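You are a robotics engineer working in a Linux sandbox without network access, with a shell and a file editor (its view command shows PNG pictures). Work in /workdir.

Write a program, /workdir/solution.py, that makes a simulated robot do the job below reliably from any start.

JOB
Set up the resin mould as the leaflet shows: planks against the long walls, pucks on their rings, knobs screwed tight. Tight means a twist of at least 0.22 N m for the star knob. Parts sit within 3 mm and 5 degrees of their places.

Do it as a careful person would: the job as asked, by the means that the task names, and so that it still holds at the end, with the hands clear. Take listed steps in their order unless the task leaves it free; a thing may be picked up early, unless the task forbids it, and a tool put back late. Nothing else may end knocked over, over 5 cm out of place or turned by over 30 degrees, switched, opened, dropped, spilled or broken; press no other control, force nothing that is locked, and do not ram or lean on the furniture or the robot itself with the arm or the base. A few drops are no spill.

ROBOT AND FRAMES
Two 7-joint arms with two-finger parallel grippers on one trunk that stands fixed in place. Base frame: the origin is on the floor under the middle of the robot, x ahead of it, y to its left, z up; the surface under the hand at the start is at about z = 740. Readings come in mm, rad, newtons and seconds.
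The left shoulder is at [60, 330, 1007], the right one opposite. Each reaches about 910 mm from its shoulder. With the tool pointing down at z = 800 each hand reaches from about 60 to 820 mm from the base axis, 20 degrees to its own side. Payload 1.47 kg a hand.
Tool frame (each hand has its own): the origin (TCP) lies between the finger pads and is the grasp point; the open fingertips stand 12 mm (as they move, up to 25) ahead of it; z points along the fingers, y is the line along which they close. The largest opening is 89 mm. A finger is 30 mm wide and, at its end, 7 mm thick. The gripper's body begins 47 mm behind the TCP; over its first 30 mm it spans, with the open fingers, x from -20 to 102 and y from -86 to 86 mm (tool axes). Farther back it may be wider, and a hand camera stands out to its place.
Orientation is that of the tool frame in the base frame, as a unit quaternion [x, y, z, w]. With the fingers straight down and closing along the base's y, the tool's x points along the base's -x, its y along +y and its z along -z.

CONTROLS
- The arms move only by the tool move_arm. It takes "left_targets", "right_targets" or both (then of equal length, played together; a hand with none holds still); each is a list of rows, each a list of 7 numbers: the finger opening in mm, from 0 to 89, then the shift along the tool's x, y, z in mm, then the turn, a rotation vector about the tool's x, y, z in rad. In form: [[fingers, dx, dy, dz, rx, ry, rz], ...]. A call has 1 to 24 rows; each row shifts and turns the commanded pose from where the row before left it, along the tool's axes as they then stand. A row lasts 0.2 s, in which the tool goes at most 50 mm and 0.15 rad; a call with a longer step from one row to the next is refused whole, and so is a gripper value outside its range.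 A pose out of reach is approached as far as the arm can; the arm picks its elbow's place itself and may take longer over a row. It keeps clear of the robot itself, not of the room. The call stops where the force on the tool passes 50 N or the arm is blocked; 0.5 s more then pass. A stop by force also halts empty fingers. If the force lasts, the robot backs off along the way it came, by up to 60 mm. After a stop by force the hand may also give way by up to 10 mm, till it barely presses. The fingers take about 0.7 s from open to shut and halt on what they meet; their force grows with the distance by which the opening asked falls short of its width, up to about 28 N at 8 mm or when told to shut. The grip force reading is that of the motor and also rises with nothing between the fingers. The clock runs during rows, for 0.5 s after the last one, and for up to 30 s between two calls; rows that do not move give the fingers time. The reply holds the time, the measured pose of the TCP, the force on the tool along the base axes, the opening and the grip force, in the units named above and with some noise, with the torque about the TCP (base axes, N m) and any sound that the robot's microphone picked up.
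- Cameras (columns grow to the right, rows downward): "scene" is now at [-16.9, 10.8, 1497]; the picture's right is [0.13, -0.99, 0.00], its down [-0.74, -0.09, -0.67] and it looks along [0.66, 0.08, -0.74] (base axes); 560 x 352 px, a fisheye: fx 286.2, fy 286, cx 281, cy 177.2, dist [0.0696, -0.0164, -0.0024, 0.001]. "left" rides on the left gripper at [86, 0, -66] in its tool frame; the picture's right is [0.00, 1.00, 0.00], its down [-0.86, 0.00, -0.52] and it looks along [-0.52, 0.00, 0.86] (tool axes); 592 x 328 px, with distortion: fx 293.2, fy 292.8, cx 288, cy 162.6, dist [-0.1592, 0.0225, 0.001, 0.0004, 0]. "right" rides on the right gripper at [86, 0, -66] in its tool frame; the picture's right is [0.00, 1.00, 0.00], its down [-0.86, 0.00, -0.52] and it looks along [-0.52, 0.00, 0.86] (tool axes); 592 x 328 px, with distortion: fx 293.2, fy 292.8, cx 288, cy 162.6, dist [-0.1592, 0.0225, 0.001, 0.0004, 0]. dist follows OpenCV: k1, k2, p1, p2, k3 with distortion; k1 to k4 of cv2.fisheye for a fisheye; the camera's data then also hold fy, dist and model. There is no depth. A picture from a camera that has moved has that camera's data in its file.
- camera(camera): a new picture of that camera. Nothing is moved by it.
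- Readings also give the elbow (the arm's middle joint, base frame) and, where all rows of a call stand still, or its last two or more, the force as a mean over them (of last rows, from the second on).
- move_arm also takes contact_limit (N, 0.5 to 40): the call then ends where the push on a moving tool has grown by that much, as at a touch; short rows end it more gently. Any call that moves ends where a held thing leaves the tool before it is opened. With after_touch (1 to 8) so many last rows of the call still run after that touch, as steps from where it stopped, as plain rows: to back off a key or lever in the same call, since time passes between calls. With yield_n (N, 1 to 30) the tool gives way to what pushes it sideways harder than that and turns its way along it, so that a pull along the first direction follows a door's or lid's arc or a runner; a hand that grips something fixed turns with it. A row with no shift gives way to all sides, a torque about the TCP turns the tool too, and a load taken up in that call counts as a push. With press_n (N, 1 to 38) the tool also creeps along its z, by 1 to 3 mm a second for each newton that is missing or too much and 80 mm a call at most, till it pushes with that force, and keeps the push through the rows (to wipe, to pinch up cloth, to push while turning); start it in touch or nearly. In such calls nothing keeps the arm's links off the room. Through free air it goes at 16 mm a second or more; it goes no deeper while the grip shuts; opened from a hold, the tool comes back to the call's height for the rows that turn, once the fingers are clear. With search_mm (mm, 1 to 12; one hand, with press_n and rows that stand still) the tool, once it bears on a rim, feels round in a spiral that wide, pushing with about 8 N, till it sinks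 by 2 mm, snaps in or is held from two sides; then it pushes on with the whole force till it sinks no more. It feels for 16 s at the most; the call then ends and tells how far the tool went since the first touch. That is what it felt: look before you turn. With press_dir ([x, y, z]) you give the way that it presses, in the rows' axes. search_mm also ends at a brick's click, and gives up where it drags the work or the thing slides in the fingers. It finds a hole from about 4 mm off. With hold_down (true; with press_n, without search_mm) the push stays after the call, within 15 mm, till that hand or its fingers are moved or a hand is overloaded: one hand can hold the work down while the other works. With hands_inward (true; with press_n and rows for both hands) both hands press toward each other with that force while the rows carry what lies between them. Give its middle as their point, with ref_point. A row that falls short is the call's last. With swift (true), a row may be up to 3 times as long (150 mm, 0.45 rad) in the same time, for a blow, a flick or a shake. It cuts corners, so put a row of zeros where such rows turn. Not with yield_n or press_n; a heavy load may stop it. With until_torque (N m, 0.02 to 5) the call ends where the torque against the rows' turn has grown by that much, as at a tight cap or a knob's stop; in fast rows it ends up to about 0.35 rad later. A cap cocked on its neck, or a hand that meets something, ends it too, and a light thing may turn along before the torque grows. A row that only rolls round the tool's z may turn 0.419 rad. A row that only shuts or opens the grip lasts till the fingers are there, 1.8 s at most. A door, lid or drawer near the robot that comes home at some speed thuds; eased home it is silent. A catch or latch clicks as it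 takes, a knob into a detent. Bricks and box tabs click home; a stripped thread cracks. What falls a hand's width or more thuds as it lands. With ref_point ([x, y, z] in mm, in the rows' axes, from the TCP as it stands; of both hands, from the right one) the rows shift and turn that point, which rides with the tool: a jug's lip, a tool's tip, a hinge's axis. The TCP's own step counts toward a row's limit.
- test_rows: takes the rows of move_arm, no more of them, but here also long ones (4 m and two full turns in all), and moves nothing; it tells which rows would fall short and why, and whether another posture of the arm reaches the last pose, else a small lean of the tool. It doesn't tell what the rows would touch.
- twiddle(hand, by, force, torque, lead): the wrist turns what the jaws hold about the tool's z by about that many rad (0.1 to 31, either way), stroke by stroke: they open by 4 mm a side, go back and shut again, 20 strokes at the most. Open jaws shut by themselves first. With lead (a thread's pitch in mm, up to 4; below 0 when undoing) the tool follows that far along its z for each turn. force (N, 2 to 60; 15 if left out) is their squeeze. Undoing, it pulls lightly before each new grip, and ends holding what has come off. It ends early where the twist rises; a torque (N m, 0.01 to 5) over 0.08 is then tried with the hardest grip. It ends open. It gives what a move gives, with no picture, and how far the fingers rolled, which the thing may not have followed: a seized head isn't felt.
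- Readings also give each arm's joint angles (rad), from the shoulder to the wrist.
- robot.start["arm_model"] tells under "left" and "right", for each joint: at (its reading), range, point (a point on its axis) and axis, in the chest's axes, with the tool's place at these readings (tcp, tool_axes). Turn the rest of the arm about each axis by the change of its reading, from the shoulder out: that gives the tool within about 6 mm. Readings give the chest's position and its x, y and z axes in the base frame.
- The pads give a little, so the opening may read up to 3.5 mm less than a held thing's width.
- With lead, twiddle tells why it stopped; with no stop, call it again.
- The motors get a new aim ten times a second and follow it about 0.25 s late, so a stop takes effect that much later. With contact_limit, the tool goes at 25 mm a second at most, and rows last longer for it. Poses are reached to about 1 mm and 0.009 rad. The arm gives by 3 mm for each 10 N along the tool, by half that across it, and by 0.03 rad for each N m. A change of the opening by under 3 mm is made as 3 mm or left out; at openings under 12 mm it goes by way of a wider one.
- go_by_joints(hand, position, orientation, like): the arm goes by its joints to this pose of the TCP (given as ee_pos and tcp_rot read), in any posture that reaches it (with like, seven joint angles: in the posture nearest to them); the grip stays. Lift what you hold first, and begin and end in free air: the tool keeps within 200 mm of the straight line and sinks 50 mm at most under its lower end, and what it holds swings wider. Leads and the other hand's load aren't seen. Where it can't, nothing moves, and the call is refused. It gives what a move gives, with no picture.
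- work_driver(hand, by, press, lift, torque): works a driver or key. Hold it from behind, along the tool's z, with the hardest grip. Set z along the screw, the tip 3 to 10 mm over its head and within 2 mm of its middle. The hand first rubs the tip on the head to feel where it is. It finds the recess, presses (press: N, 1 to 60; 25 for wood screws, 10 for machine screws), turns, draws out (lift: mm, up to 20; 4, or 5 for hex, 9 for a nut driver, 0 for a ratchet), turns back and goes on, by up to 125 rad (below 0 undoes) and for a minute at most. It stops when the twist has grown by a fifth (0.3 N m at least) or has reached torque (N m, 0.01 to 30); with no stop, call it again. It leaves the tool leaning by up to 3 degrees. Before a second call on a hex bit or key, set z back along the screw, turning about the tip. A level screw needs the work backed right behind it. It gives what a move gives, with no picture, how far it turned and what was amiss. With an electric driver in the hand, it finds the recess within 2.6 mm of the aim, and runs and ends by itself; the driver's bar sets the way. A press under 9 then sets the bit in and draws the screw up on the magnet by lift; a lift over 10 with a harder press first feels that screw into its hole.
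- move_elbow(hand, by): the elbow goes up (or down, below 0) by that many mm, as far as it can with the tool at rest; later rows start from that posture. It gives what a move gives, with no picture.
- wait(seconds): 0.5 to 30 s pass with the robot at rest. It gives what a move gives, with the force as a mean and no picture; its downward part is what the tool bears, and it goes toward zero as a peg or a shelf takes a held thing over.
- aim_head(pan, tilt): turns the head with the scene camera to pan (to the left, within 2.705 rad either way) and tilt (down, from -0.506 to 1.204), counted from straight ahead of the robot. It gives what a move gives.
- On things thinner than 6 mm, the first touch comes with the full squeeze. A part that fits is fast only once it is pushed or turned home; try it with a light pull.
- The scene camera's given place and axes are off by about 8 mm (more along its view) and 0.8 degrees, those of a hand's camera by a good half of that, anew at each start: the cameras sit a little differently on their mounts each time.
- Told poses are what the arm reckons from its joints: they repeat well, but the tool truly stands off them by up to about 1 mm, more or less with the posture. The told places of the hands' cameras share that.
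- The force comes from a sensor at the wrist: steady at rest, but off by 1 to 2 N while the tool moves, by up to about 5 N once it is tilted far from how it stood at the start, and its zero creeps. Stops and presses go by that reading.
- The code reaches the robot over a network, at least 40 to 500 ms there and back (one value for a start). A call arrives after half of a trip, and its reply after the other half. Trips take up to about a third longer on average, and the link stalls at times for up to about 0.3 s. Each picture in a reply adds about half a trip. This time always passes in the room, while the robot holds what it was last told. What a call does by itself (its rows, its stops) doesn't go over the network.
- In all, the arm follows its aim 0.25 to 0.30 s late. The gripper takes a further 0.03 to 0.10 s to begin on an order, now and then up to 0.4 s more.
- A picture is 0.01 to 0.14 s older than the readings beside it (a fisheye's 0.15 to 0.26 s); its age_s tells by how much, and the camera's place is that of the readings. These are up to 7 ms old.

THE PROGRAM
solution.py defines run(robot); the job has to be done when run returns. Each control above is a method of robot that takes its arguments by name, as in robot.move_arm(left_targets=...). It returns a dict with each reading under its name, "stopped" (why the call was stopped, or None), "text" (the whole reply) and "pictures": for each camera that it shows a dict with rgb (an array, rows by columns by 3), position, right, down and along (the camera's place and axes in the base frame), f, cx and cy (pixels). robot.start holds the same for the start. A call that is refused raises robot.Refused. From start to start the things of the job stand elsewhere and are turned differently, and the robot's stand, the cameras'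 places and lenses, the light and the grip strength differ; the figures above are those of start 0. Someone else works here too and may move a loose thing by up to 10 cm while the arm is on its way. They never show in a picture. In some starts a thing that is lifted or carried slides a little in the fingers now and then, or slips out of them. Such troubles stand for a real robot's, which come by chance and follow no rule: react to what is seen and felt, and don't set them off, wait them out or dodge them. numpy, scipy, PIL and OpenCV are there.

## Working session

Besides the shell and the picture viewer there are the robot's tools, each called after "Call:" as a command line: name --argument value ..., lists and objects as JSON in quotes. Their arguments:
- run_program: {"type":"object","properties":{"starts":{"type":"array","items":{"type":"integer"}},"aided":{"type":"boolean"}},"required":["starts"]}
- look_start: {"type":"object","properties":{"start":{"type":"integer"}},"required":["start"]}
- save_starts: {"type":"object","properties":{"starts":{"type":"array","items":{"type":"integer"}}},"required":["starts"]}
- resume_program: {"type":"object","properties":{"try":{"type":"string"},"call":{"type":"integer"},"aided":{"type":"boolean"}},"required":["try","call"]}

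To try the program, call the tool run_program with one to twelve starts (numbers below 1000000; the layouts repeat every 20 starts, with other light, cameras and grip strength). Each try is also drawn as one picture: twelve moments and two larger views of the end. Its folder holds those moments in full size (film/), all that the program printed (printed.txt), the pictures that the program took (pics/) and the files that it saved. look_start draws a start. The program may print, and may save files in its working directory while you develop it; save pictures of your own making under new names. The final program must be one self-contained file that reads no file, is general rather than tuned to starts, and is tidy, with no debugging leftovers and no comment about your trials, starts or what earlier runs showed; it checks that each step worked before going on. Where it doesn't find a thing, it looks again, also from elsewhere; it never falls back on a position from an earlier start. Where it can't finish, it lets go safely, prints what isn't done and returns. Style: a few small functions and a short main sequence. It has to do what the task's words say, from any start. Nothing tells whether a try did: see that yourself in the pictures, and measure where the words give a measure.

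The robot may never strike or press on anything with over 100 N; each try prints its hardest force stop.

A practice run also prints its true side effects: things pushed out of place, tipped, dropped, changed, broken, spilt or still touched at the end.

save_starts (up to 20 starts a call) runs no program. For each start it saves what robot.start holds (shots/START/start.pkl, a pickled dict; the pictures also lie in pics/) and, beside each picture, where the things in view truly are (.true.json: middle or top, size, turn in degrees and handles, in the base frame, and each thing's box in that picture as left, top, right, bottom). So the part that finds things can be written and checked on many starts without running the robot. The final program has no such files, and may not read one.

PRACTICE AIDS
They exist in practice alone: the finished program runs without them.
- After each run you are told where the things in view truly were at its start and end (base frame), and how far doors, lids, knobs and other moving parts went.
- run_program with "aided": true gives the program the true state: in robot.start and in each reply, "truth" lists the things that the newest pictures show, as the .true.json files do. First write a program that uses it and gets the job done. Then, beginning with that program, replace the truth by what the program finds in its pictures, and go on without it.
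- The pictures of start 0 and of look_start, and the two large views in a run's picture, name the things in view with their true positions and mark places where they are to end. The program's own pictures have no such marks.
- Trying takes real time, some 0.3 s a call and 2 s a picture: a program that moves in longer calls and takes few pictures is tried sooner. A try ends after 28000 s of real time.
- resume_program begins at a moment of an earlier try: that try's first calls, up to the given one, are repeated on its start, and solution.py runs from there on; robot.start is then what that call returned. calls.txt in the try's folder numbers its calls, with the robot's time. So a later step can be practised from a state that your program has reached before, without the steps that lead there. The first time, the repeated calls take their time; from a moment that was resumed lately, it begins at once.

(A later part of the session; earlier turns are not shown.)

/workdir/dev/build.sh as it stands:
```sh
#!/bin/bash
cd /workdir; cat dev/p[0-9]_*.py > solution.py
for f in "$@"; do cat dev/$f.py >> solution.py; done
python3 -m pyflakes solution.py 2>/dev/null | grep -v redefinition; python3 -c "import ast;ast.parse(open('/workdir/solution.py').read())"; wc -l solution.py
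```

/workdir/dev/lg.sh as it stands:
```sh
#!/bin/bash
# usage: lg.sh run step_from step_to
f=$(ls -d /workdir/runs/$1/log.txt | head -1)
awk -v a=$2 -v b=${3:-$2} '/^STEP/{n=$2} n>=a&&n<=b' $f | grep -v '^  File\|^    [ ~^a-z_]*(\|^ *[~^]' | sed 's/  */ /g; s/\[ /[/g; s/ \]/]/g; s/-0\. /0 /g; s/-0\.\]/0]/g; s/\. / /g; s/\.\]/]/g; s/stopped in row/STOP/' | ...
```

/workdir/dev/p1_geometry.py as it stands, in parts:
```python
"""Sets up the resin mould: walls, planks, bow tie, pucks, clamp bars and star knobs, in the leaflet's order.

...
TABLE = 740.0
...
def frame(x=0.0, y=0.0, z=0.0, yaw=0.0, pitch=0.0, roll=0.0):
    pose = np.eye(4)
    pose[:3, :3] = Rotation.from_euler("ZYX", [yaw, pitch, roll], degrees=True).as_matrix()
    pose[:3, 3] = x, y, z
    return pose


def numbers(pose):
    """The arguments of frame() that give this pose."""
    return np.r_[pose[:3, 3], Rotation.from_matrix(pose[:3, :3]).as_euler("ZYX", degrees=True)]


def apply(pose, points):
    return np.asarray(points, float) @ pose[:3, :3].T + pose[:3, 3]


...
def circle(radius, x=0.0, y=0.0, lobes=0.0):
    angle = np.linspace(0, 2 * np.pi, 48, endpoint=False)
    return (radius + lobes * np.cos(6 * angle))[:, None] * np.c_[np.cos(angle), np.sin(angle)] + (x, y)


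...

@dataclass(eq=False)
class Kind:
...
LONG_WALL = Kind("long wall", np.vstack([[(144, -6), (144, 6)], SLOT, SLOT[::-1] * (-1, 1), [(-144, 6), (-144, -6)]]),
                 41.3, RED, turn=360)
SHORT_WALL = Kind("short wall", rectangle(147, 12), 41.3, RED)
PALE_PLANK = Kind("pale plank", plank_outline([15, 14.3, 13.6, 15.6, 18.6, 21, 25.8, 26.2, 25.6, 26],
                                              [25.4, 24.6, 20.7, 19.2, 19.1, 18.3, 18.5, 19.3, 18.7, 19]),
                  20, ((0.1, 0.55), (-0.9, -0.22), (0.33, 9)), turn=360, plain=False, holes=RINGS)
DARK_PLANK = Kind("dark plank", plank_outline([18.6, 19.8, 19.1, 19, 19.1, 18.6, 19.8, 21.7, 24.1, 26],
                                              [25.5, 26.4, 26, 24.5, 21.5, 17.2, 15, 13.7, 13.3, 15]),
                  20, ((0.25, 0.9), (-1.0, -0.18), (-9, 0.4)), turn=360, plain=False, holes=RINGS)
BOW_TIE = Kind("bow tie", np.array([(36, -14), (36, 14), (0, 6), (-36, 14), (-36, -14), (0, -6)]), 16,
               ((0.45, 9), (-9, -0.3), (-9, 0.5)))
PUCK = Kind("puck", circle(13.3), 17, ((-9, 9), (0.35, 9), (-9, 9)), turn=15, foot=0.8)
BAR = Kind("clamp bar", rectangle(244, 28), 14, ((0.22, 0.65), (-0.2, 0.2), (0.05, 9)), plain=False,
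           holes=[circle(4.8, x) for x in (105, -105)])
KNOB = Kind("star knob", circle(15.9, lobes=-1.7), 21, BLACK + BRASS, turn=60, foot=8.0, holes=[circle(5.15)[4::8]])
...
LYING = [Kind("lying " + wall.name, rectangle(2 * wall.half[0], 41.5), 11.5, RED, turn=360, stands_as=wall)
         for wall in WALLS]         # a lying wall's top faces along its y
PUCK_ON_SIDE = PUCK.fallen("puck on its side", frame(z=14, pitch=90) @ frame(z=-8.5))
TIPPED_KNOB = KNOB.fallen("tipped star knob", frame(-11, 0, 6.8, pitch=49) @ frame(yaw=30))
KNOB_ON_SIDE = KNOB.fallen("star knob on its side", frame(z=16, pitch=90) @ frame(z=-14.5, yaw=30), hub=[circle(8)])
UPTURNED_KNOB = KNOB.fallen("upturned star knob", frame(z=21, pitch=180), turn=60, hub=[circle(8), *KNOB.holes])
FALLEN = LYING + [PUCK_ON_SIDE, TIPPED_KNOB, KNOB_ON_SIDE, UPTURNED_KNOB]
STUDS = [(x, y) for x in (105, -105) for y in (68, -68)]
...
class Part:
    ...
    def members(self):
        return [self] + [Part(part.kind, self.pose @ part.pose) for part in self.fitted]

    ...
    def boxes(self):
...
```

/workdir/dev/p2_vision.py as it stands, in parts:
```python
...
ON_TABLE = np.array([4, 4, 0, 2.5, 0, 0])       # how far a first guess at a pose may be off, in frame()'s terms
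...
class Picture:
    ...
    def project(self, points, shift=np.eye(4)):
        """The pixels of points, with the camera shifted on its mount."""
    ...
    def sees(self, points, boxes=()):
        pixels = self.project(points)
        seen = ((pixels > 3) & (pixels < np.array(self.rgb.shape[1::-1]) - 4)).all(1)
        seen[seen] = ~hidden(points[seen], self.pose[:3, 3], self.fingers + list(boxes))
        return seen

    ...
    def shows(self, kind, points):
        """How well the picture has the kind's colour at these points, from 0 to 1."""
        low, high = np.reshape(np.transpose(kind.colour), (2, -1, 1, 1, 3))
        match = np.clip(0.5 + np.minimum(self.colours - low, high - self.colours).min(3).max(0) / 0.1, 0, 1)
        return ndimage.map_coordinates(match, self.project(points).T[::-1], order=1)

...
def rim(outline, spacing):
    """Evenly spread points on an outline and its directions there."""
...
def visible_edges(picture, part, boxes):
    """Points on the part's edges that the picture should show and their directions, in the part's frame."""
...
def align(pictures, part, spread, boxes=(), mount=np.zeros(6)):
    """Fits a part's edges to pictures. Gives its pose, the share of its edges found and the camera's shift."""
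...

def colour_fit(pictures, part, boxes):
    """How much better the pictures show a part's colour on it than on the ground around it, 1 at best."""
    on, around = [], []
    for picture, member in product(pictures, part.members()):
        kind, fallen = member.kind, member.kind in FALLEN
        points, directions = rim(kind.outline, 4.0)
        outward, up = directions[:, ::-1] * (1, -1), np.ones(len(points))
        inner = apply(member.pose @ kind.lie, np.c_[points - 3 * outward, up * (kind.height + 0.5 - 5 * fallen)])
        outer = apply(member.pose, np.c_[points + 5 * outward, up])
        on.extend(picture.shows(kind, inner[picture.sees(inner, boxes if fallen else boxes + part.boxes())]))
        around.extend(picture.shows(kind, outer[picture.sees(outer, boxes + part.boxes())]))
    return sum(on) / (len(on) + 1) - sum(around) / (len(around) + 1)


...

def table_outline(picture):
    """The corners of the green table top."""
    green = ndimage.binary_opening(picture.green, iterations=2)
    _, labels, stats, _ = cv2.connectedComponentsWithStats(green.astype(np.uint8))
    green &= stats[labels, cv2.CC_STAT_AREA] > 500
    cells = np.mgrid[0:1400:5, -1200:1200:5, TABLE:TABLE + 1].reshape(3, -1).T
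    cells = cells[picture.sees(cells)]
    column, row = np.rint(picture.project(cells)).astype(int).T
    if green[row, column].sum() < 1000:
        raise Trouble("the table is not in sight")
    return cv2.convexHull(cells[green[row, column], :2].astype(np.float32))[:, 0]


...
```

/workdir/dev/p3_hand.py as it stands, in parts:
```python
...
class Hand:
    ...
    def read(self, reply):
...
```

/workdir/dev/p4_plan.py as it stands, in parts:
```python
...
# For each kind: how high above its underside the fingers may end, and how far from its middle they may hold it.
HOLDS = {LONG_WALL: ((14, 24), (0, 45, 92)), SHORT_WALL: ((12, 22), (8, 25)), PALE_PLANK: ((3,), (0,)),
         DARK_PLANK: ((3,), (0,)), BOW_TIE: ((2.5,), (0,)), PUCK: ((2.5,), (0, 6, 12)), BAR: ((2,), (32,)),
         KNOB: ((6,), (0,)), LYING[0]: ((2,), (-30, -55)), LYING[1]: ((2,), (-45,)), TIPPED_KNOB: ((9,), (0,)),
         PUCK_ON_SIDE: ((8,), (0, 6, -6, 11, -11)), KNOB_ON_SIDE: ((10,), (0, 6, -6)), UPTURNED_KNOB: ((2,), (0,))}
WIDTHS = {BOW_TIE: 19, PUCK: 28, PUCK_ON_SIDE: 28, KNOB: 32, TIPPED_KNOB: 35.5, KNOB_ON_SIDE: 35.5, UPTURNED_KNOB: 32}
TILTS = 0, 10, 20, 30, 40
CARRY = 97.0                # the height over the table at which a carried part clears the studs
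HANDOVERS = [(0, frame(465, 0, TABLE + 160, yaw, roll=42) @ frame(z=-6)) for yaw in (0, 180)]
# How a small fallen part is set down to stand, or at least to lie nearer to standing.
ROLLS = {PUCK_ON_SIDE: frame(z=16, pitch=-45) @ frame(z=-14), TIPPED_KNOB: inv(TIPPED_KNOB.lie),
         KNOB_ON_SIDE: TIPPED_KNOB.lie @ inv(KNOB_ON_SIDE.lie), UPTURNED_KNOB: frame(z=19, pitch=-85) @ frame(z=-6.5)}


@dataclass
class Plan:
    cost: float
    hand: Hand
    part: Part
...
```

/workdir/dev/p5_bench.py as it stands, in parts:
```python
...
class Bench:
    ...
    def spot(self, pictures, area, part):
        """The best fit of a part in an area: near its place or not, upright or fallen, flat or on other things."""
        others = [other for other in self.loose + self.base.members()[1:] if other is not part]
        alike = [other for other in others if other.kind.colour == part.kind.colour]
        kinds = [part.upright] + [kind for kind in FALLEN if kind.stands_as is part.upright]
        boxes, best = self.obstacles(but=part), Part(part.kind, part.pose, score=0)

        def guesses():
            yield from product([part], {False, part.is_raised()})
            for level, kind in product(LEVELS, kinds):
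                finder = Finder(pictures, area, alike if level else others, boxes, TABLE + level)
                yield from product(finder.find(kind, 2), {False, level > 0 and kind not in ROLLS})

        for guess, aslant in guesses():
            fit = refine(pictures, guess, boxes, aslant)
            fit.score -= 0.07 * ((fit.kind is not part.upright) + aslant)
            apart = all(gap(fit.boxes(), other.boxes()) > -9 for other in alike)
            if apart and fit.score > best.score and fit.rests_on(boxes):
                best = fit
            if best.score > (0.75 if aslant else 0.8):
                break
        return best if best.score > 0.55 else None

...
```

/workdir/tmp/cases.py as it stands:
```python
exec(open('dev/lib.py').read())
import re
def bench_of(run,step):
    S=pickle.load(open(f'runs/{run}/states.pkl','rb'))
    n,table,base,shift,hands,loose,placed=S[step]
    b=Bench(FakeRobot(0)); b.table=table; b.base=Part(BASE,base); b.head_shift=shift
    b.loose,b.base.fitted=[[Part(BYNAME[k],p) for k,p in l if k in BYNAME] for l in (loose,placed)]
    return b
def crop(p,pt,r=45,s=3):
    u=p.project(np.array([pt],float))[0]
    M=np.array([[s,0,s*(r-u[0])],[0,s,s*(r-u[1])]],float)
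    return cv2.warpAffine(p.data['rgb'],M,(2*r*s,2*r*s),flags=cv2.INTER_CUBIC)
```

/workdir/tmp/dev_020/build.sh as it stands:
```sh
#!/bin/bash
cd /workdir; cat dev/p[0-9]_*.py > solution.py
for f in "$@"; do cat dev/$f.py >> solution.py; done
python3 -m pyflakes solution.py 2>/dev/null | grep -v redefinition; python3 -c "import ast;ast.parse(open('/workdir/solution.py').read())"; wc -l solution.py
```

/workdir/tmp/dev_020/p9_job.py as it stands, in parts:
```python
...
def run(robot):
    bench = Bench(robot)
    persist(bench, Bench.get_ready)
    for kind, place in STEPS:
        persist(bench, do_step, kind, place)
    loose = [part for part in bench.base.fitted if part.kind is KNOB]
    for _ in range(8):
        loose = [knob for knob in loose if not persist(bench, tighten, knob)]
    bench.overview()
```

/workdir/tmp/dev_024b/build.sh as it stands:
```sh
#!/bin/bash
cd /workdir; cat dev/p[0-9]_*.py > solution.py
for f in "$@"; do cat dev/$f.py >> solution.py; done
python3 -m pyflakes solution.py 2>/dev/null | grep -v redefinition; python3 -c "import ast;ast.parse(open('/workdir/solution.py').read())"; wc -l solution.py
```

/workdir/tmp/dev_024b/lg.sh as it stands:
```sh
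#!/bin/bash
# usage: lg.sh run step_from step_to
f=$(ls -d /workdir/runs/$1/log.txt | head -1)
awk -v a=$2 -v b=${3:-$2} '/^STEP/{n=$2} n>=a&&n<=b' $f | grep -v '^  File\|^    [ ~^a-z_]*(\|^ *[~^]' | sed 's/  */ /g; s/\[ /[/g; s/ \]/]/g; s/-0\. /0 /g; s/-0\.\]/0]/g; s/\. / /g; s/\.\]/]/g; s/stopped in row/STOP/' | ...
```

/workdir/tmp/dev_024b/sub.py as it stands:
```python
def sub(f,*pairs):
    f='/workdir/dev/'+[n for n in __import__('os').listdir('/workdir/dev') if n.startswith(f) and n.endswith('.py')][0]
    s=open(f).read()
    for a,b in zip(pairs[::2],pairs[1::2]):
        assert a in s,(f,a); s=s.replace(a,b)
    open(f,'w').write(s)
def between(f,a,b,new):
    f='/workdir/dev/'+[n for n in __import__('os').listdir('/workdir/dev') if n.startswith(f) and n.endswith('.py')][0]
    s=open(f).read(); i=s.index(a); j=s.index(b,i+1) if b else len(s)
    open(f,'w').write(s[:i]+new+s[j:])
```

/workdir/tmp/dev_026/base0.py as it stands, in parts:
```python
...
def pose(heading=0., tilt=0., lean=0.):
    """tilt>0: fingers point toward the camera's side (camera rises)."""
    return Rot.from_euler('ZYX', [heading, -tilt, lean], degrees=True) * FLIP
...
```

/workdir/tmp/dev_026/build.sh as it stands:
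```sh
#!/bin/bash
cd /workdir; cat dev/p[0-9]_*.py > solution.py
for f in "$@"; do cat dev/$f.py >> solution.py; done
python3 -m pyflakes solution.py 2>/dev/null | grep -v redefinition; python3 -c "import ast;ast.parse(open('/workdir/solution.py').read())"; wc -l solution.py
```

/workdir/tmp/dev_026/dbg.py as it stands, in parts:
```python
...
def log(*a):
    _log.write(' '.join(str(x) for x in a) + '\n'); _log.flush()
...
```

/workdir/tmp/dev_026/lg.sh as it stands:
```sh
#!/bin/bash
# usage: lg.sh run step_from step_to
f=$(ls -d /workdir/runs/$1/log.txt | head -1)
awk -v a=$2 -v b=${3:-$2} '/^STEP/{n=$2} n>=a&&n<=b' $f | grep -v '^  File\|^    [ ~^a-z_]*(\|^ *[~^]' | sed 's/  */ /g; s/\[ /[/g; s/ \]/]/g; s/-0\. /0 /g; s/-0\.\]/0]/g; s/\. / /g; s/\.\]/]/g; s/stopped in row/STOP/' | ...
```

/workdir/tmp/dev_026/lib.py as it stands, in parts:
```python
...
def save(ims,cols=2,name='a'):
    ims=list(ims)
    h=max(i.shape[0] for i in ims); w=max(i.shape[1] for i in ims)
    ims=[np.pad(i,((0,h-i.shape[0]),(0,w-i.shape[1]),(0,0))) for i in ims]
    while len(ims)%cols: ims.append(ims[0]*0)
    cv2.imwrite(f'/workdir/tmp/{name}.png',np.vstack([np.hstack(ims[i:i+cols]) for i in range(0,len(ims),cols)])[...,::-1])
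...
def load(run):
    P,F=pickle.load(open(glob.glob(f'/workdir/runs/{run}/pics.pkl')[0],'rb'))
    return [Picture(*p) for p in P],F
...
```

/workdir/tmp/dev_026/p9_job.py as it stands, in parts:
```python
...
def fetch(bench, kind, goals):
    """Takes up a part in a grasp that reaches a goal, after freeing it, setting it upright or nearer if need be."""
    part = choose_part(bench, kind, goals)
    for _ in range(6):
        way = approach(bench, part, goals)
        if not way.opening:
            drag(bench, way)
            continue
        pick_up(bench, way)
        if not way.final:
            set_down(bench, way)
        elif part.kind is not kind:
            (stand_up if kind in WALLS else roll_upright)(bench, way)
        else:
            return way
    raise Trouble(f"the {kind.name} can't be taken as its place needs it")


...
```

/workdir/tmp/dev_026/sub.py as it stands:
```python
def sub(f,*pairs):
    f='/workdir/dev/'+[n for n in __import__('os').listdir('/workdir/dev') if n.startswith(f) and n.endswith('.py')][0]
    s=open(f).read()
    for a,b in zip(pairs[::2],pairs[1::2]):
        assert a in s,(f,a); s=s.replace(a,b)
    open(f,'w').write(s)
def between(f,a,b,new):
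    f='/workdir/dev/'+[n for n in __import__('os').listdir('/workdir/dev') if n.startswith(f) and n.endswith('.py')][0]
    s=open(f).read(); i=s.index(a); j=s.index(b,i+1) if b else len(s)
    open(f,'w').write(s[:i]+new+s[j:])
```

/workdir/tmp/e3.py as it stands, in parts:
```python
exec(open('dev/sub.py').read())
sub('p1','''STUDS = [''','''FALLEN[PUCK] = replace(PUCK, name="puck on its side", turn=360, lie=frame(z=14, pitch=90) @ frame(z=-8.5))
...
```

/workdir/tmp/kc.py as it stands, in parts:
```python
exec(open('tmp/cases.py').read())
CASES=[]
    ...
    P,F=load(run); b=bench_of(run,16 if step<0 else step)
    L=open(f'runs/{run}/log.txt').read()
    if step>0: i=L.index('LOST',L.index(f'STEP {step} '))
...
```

View /workdir/runs/028_start63/film.png

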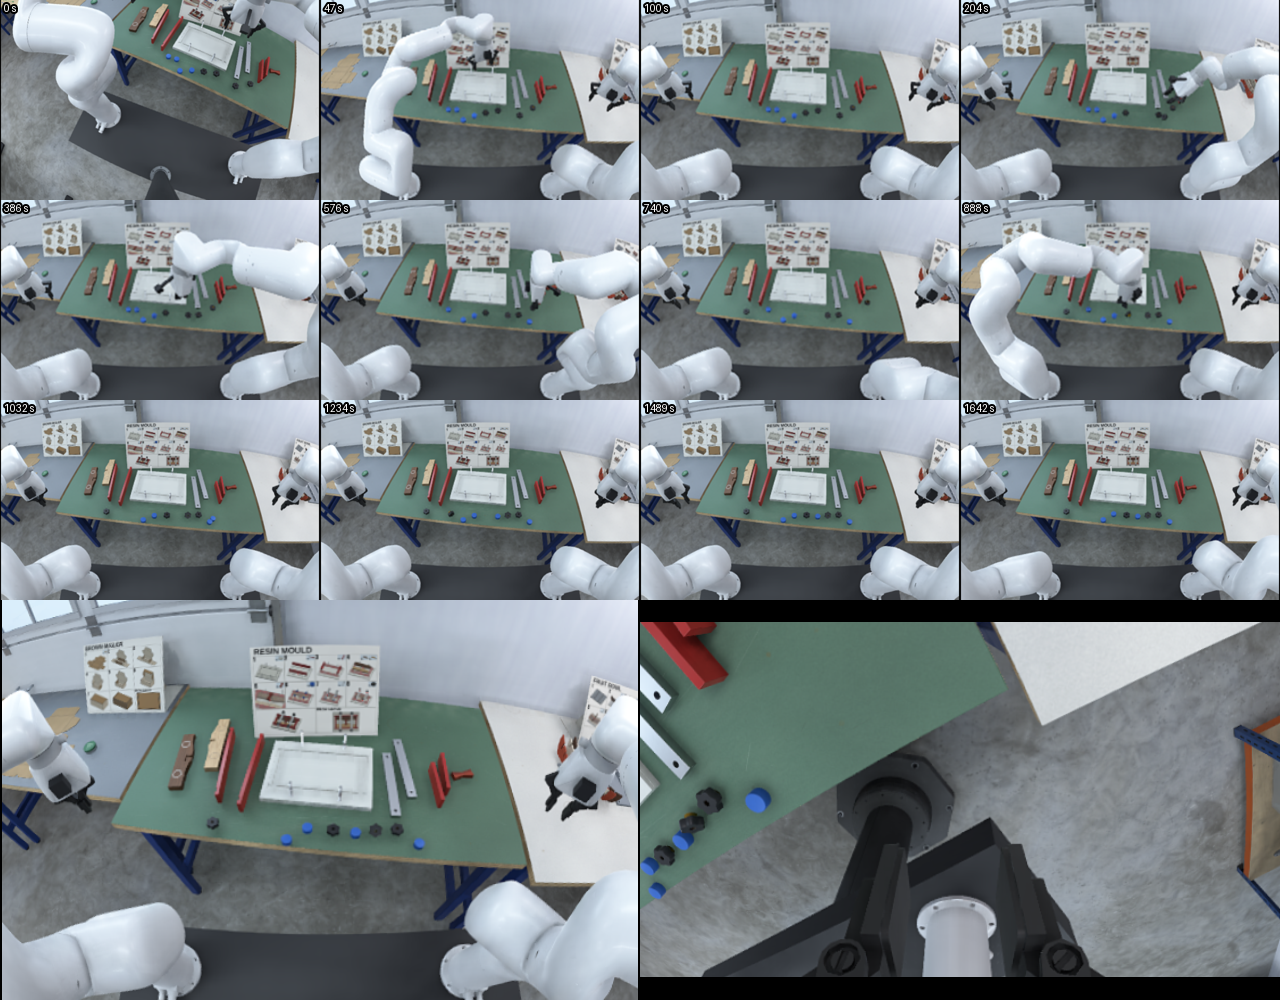

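```bash
cd /workdir; cat > tmp/t.py <<'E'
exec(open('tmp/cases.py').read())
ims=[]
for run in ['028_start60','028_start61','028_start62','028_start63']:
    P,F=load(run); L=open(f'runs/{run}/log.txt').read().split('\n'); S=pickle.load(open(f'runs/{run}/states.pkl','rb')); base=S[1][2]
    for i,l in enumerate(L):
        if l.startswith('DO roll_upright'):
            prev=[m for m in L[:i] if m.startswith('DO ') and ('knob' in m or 'puck' in m)][-1]
            nxt=[m for m in L[i+1:] if m.startswith('DO ') and ('knob' in m or 'aside' in m)][1:2]
            if 'knob_on_its_side' in prev:
                rs=[m for m in L[:i] if 'refine' in m and 'knob on its side' in m]
                n=int(rs[-1].split()[1]); rs=[m for m in rs if int(m.split()[1])==n]
                m=max(rs,key=lambda m:float(m.split()[-1])); v=[float(x) for x in m.split('[')[1].split(']')[0].split()]
                w=[m for m in L[:i] if m.startswith('  way')][-1]
                print(run,n,v,m.split()[-1],nxt,re.sub(' +',' ',w)[:110])
                f=Part(KNOB_ON_SIDE,base@frame(*v)); p=P[n]; pt=f.pose[:3,3]+(0,0,16)
                s=3; im=crop(p,pt,35,s); u0=p.project(np.array([pt],float))[0]
                Q,_=visible_edges(p,f,[])
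                for u in (p.project(apply(f.pose,Q))-u0+35)*s: cv2.circle(im,(int(u[0]),int(u[1])),0,(0,255,255),-1)
                ims.append(im)
save(ims,7)
E
python3 tmp/t.py
```

```text
028_start60 65 [-81.6, 290.0, 0.0, 179.7] 0.77 ['DO tipped_star_knob']  way left cost 14.5 grasp [ 6. -0. 34.3 180. 0. 0. ] goal [-200. -49.6 4.2 90. -41. 0. ] slack 28 135 42.5 Tru
028_start61 31 [-201.0, 294.3, -0.0, -2.0] 0.71 ['DO put_aside']  way left cost 1.3 grasp [ 0. 0. 34.3 0. 0. 0. ] goal [-200. 229.6 4.2 -90. -41. 0. ] slack 33 41 47.5 True
028_start61 76 [-196.3, 179.8, -0.0, 1.0] 0.76 ['DO put_aside']  way right cost 1.0 grasp [ 0. 0. 34.3 0. 0. 0. ] goal [-207.4 187.4 4.2 135. -41. 0. ] slack 76 70 47.5 True
028_start61 100 [-193.8, -66.8, 0.0, 45.1] 0.84 ['DO put_aside']  way left cost 1.6 grasp [ 0. 0. 34.3 0. 0. 0. ] goal [-192.6 -52.6 4.2 45. -41. 0. ] slack 60 77 47.5 True
028_start62 29 [-137.1, -494.5, 0.0, 55.2] 0.74 ['DO upturned_star_knob']  way right cost 1.5 grasp [ 0. 0. 34.3 0. 0. 0. ] goal [-192.6 -187.4 4.2 -45. -41. -0. ] slack 39 46 47.5 Tru
028_start62 35 [-194.1, -126.0, -0.0, 45.8] 0.81 ['DO put_aside']  way left cost 1.2 grasp [ 0. 0. 34.3 0. 0. 0. ] goal [-192.6 -112.6 4.2 45. -41. 0. ] slack 61 61 47.5 True
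028_start62 61 [-201.1, -429.2, 0.0, -0.5] 0.78 ['DO tipped_star_knob']  way right cost 2.0 grasp [ 0. 0. 34.3 0. 0. 0. ] goal [-189.6 180. 4.2 -0. -41. 0. ] slack 30 42 47.5 True
028_start62 82 [-197.9, -116.3, -0.0, -89.5] 0.82 ['DO star_knob_on_its_side']  way right cost 2.0 grasp [ 0. 0. 34.3 0. 0. 0. ] goal [-189.6 180. 4.2 -0. -41. 0. ] slack 49 42 47.5 True
028_start62 88 [-137.2, -242.8, -0.0, -44.4] 0.72 ['DO tipped_star_knob']  way right cost 0.8 grasp [ 0. 0. 34.3 0. 0. 0. ] goal [-189.6 180. 4.2 -0. -41. 0. ] slack 46 42 47.5 True
028_start62 121 [-203.7, 172.9, -0.0, -2.5] 0.8 ['DO put_aside']  way left cost 0.9 grasp [ 0. 0. 34.3 0. 0. 0. ] goal [-192.6 -112.6 4.2 45. -41. 0. ] slack 39 61 47.5 True
028_start63 59 [-194.5, -68.1, -0.0, 45.5] 0.85 ['DO put_aside']  way left cost 1.5 grasp [ 0. 0. 34.3 0. 0. 0. ] goal [-192.6 -52.6 4.2 45. -41. 0. ] slack 52 59 47.5 True
028_start63 87 [-217.3, 128.2, -0.0, 42.9] 0.79 ['DO star_knob_on_its_side']  way left cost 1.6 grasp [ 0. 0. 34.3 0. 0. 0. ] goal [-192.6 -52.6 4.2 45. -41. 0. ] slack 33 59 47.5 True
028_start63 91 [-195.3, -66.7, -0.0, 45.6] 0.84 ['DO put_aside']  way left cost 1.5 grasp [ 0. 0. 34.3 0. 0. 0. ] goal [-192.6 -52.6 4.2 45. -41. 0. ] slack 52 59 47.5 True
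```

View /workdir/tmp/a.png

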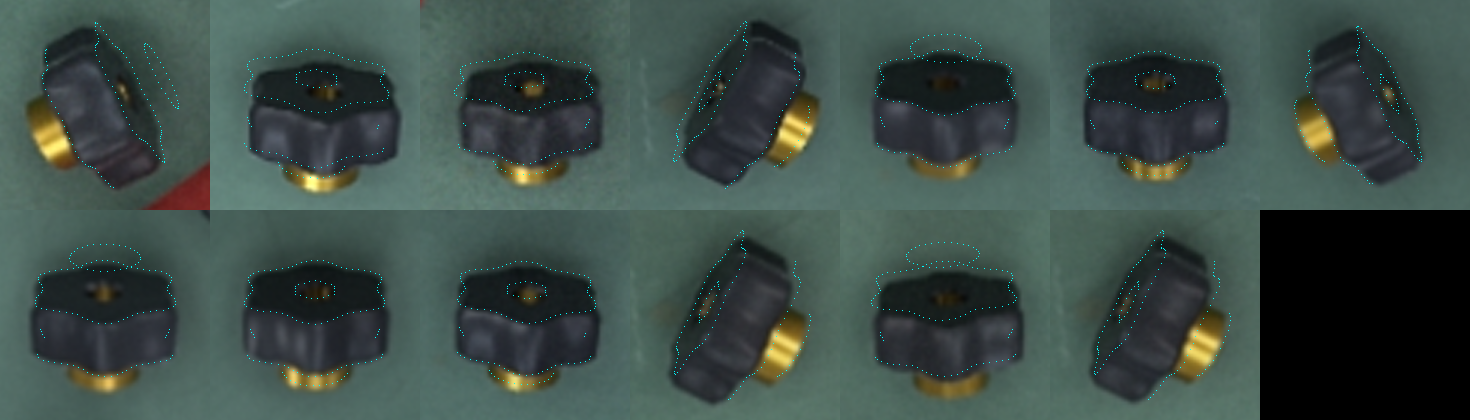

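```bash
cd /workdir; cp tmp/t.py tmp/side.py; cat > tmp/e.py <<'E'
exec(open('dev/sub.py').read())
between('p2','def colour_fit','def table_outline','''def beside(outline, distance, z):
    """Points at a height that lie a distance outside an outline."""
    points, directions = rim(outline, 4.0)
    return np.c_[points + distance * directions[:, ::-1] * (1, -1), np.full(len(points), z)]


def colour_fit(pictures, part, boxes):
    """How much better the pictures show a part's colour on it than on the ground around it, 1 at best."""
    on, around = [], []
    for picture, member in product(pictures, part.members()):
        kind, fallen = member.kind, member.kind in FALLEN
        inner = [beside(kind.outline, -3, kind.height + 0.5 - 5 * fallen)] + [beside(o, -2, 2) for o in kind.hub]
        inner, outer = apply(member.pose @ kind.lie, np.vstack(inner)), apply(member.pose, beside(kind.outline, 5, 1))
        on.extend(picture.shows(kind, inner[picture.sees(inner, boxes if fallen else boxes + part.boxes())]))
        around.extend(picture.shows(kind, outer[picture.sees(outer, boxes + part.boxes())]))
    return sum(on) / (len(on) + 1) - sum(around) / (len(around) + 1)


def refine(pictures, part, boxes, aslant=False):
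    """Fits a resting part to pictures, whichever way it is turned. Gives it anew, with a score for the fit."""
    half = part.kind.half
    spread = ON_TABLE * (1.3, 1.3, 0, max(1, 150 / half[0]), 0, 0)
    spread += aslant * np.r_[0, 0, 8, 0, np.clip(150 / half, 4, 12)]

    def fit(turn, pitch):
        turned = Part(part.kind, part.pose @ frame(yaw=turn, pitch=pitch))
        for scale in (1, 1, 0.4) if aslant else (1,):
            turned.pose, share, _ = align(pictures, turned, scale * spread, boxes)
        return replace(turned, score=(share + colour_fit(pictures, turned, boxes)) / 2)

    turns = range(0, part.kind.turn, 30 if half[0] < 20 else 180)
    pitches = (0, -18, 18) if aslant and half[0] > 20 else (0,)
    return max(starmap(fit, product(turns, pitches)), key=lambda fit: fit.score)


''')
between('p1','TIPPED_KNOB =','KNOB_ON_SIDE =','''KNOB_ON_LOBE = KNOB.fallen("tipped star knob", frame(-11, 0, 6.8, pitch=49) @ frame(yaw=30))
KNOB_ON_LOBES = KNOB.fallen("tilted star knob", frame(-9.5, 0, 5.9, pitch=41))
''')
sub('p1','TIPPED_KNOB,','KNOB_ON_LOBE, KNOB_ON_LOBES,')
between('p4','HOLDS =','@dataclass','''HOLDS = {LONG_WALL: ((14, 24), (0, 45, 92)), SHORT_WALL: ((12, 22), (8, 25)), PALE_PLANK: ((3,), (0,)),
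         DARK_PLANK: ((3,), (0,)), BOW_TIE: ((2.5,), (0,)), PUCK: ((2.5,), (0, 6, 12)), BAR: ((2,), (32,)),
         KNOB: ((6,), (0,)), LYING[0]: ((2,), (-30, -55)), LYING[1]: ((2,), (-45,)),
         PUCK_ON_SIDE: ((8,), (0, 6, -6, 11, -11)), KNOB_ON_SIDE: ((10,), (0, 6, -6)), UPTURNED_KNOB: ((2,), (0,)),
         KNOB_ON_LOBE: ((9,), (0,)), KNOB_ON_LOBES: ((9,), (0,))}
WIDTHS = {BOW_TIE: 19, PUCK: 28, PUCK_ON_SIDE: 28, KNOB: 32, KNOB_ON_SIDE: 35.5, UPTURNED_KNOB: 32,
          KNOB_ON_LOBE: 35.5, KNOB_ON_LOBES: 33.5}
TILTS = 0, 10, 20, 30, 40
CARRY = 97.0                # the height over the table at which a carried part clears the studs
HANDOVERS = [(0, frame(465, 0, TABLE + 160, yaw, roll=42) @ frame(z=-6)) for yaw in (0, 180)]
# How a small fallen part is set down to stand, or at least to lie nearer to standing.
ROLLS = {PUCK_ON_SIDE: frame(z=16, pitch=-45) @ frame(z=-14), UPTURNED_KNOB: frame(z=19, pitch=-85) @ frame(z=-6.5),
         KNOB_ON_SIDE: KNOB_ON_LOBE.lie @ inv(KNOB_ON_SIDE.lie), KNOB_ON_LOBE: inv(KNOB_ON_LOBE.lie),
         KNOB_ON_LOBES: inv(KNOB_ON_LOBES.lie)}


''')
sub('p5','0.07 * ((fit.kind is not part.upright) + aslant)','0.05 * (fit.kind in FALLEN) + 0.07 * aslant')
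sub('p9','for _ in range(6):','for _ in range(8):')
E
python3 tmp/e.py
cat > tmp/t.py <<'E'
exec(open('tmp/cases.py').read())
for run,n,v in [('028_start60',65,[-81.6,290,0,-0.3]),('028_start62',29,[-137.1,-494.5,0,-125]),('028_start62',82,[-197.9,-116.3,0,90]),('028_start63',87,[-217.3,128.2,0,-137]),('028_start61',31,[-201,294.3,0,-2]),('028_start63',19,[-193,-263,0,0]),('028_start63',21,[-193,-263,0,0]),('028_start63',16,[-188,-53,0,0])]:
    P,F=load(run); base=pickle.load(open(f'runs/{run}/states.pkl','rb'))[1][2]
    fs=[refine([P[n-1],P[n]],Part(k,base@frame(*v[:3])),[]) for k in [KNOB]+FALLEN[3:]]
    print(run,n,v,[(f.kind.name.replace('star knob','k'),int(numbers(inv(base)@f.pose)[3]),float(round(f.score,2))) for f in fs])
E
python3 tmp/t.py; dev/lg.sh 028_start62 5 | grep -B8 "missed" | cut -c1-150
```

```text
028_start60 65 [-81.6, 290, 0, -0.3] [('k', 23, 0.49), ('tipped k', 147, 0.62), ('tilted k', -147, 0.69), ('k on its side', 0, 0.8), ('upturned k', -3, 0.54)]
028_start62 29 [-137.1, -494.5, 0, -125] [('k', 0, 0.45), ('tipped k', 62, 0.57), ('tilted k', 65, 0.55), ('k on its side', -124, 0.69), ('upturned k', 38, 0.5)]
028_start62 82 [-197.9, -116.3, 0, 90] [('k', 2, 0.49), ('tipped k', -134, 0.56), ('tilted k', -81, 0.62), ('k on its side', 90, 0.77), ('upturned k', -11, 0.51)]
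028_start63 87 [-217.3, 128.2, 0, -137] [('k', -1, 0.51), ('tipped k', 18, 0.48), ('tilted k', 27, 0.62), ('k on its side', -137, 0.72), ('upturned k', -2, 0.52)]
028_start61 31 [-201, 294.3, 0, -2] [('k', 30, 0.51), ('tipped k', 130, 0.55), ('tilted k', -166, 0.66), ('k on its side', -1, 0.75), ('upturned k', 20, 0.56)]
028_start63 19 [-193, -263, 0, 0] [('k', -13, 0.56), ('tipped k', 81, 0.62), ('tilted k', 98, 0.69), ('k on its side', -51, 0.64), ('upturned k', -9, 0.52)]
028_start63 21 [-193, -263, 0, 0] [('k', 44, 0.64), ('tipped k', -53, 0.68), ('tilted k', 104, 0.7), ('k on its side', -73, 0.67), ('upturned k', -17, 0.55)]
028_start63 16 [-188, -53, 0, 0] [('k', 62, 0.92), ('tipped k', -29, 0.69), ('tilted k', 4, 0.72), ('k on its side', -21, 0.65), ('upturned k', 3, 0.65)]
 refine 75 star knob on its side [-148.8 116.8 18 -60.6] moved [1.1 -1 53.5] 0.53
 refine 75 upturned star knob [-156.2 113.1 18 27.8] moved [-9.1 -3.4 21.9] 0.22
DO star_knob_on_its_side
 way left cost 23.5 grasp [14.2 0 38 180 -20 0] goal [-200 -109.6 4.2 90 -41 0] slack 13 97 47.5 True
 435 l 1 [-158.3 133.3 135 -62.2 -20 0] err [0.6 0.6 0.2 -0.1 -0.1 0] F [0.2 -0.9 0.8] T [15 3 1] w 47.6 
 436 l 2 [-158.3 133.3 70 -62.2 -20 0] err [0 -0.9 -1 -0.1 -0.1 0] F [0.2 -0.7 0.8] T [12 3 1] w 47.2 
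 437 l 7 [-158.3 133.3 38 -62.2 -20 0] err [-0.1 1.3 0.6 0.2 0.2 0] F [0.6 -0.5 0.7] T [8 7 -1] w 47.6 
 438 l 1 [-158.5 134.6 38.6 -62 -19.8 0] err [2.2 1.5 7.9 -0.1 -0.4 0.4] F [-2.6 1.5 13.6] T [-7 3 -3] w 23.6 [-0.2 0.4 0.4 2.3 0.4 0.4 -1.4]
TROUBLE the fingers missed the star knob on its side
```

```bash
cd /workdir; dev/build.sh dbg; awk 'length>120{print FILENAME": "FNR}' dev/p*.py
```

```text
1627 solution.py
```

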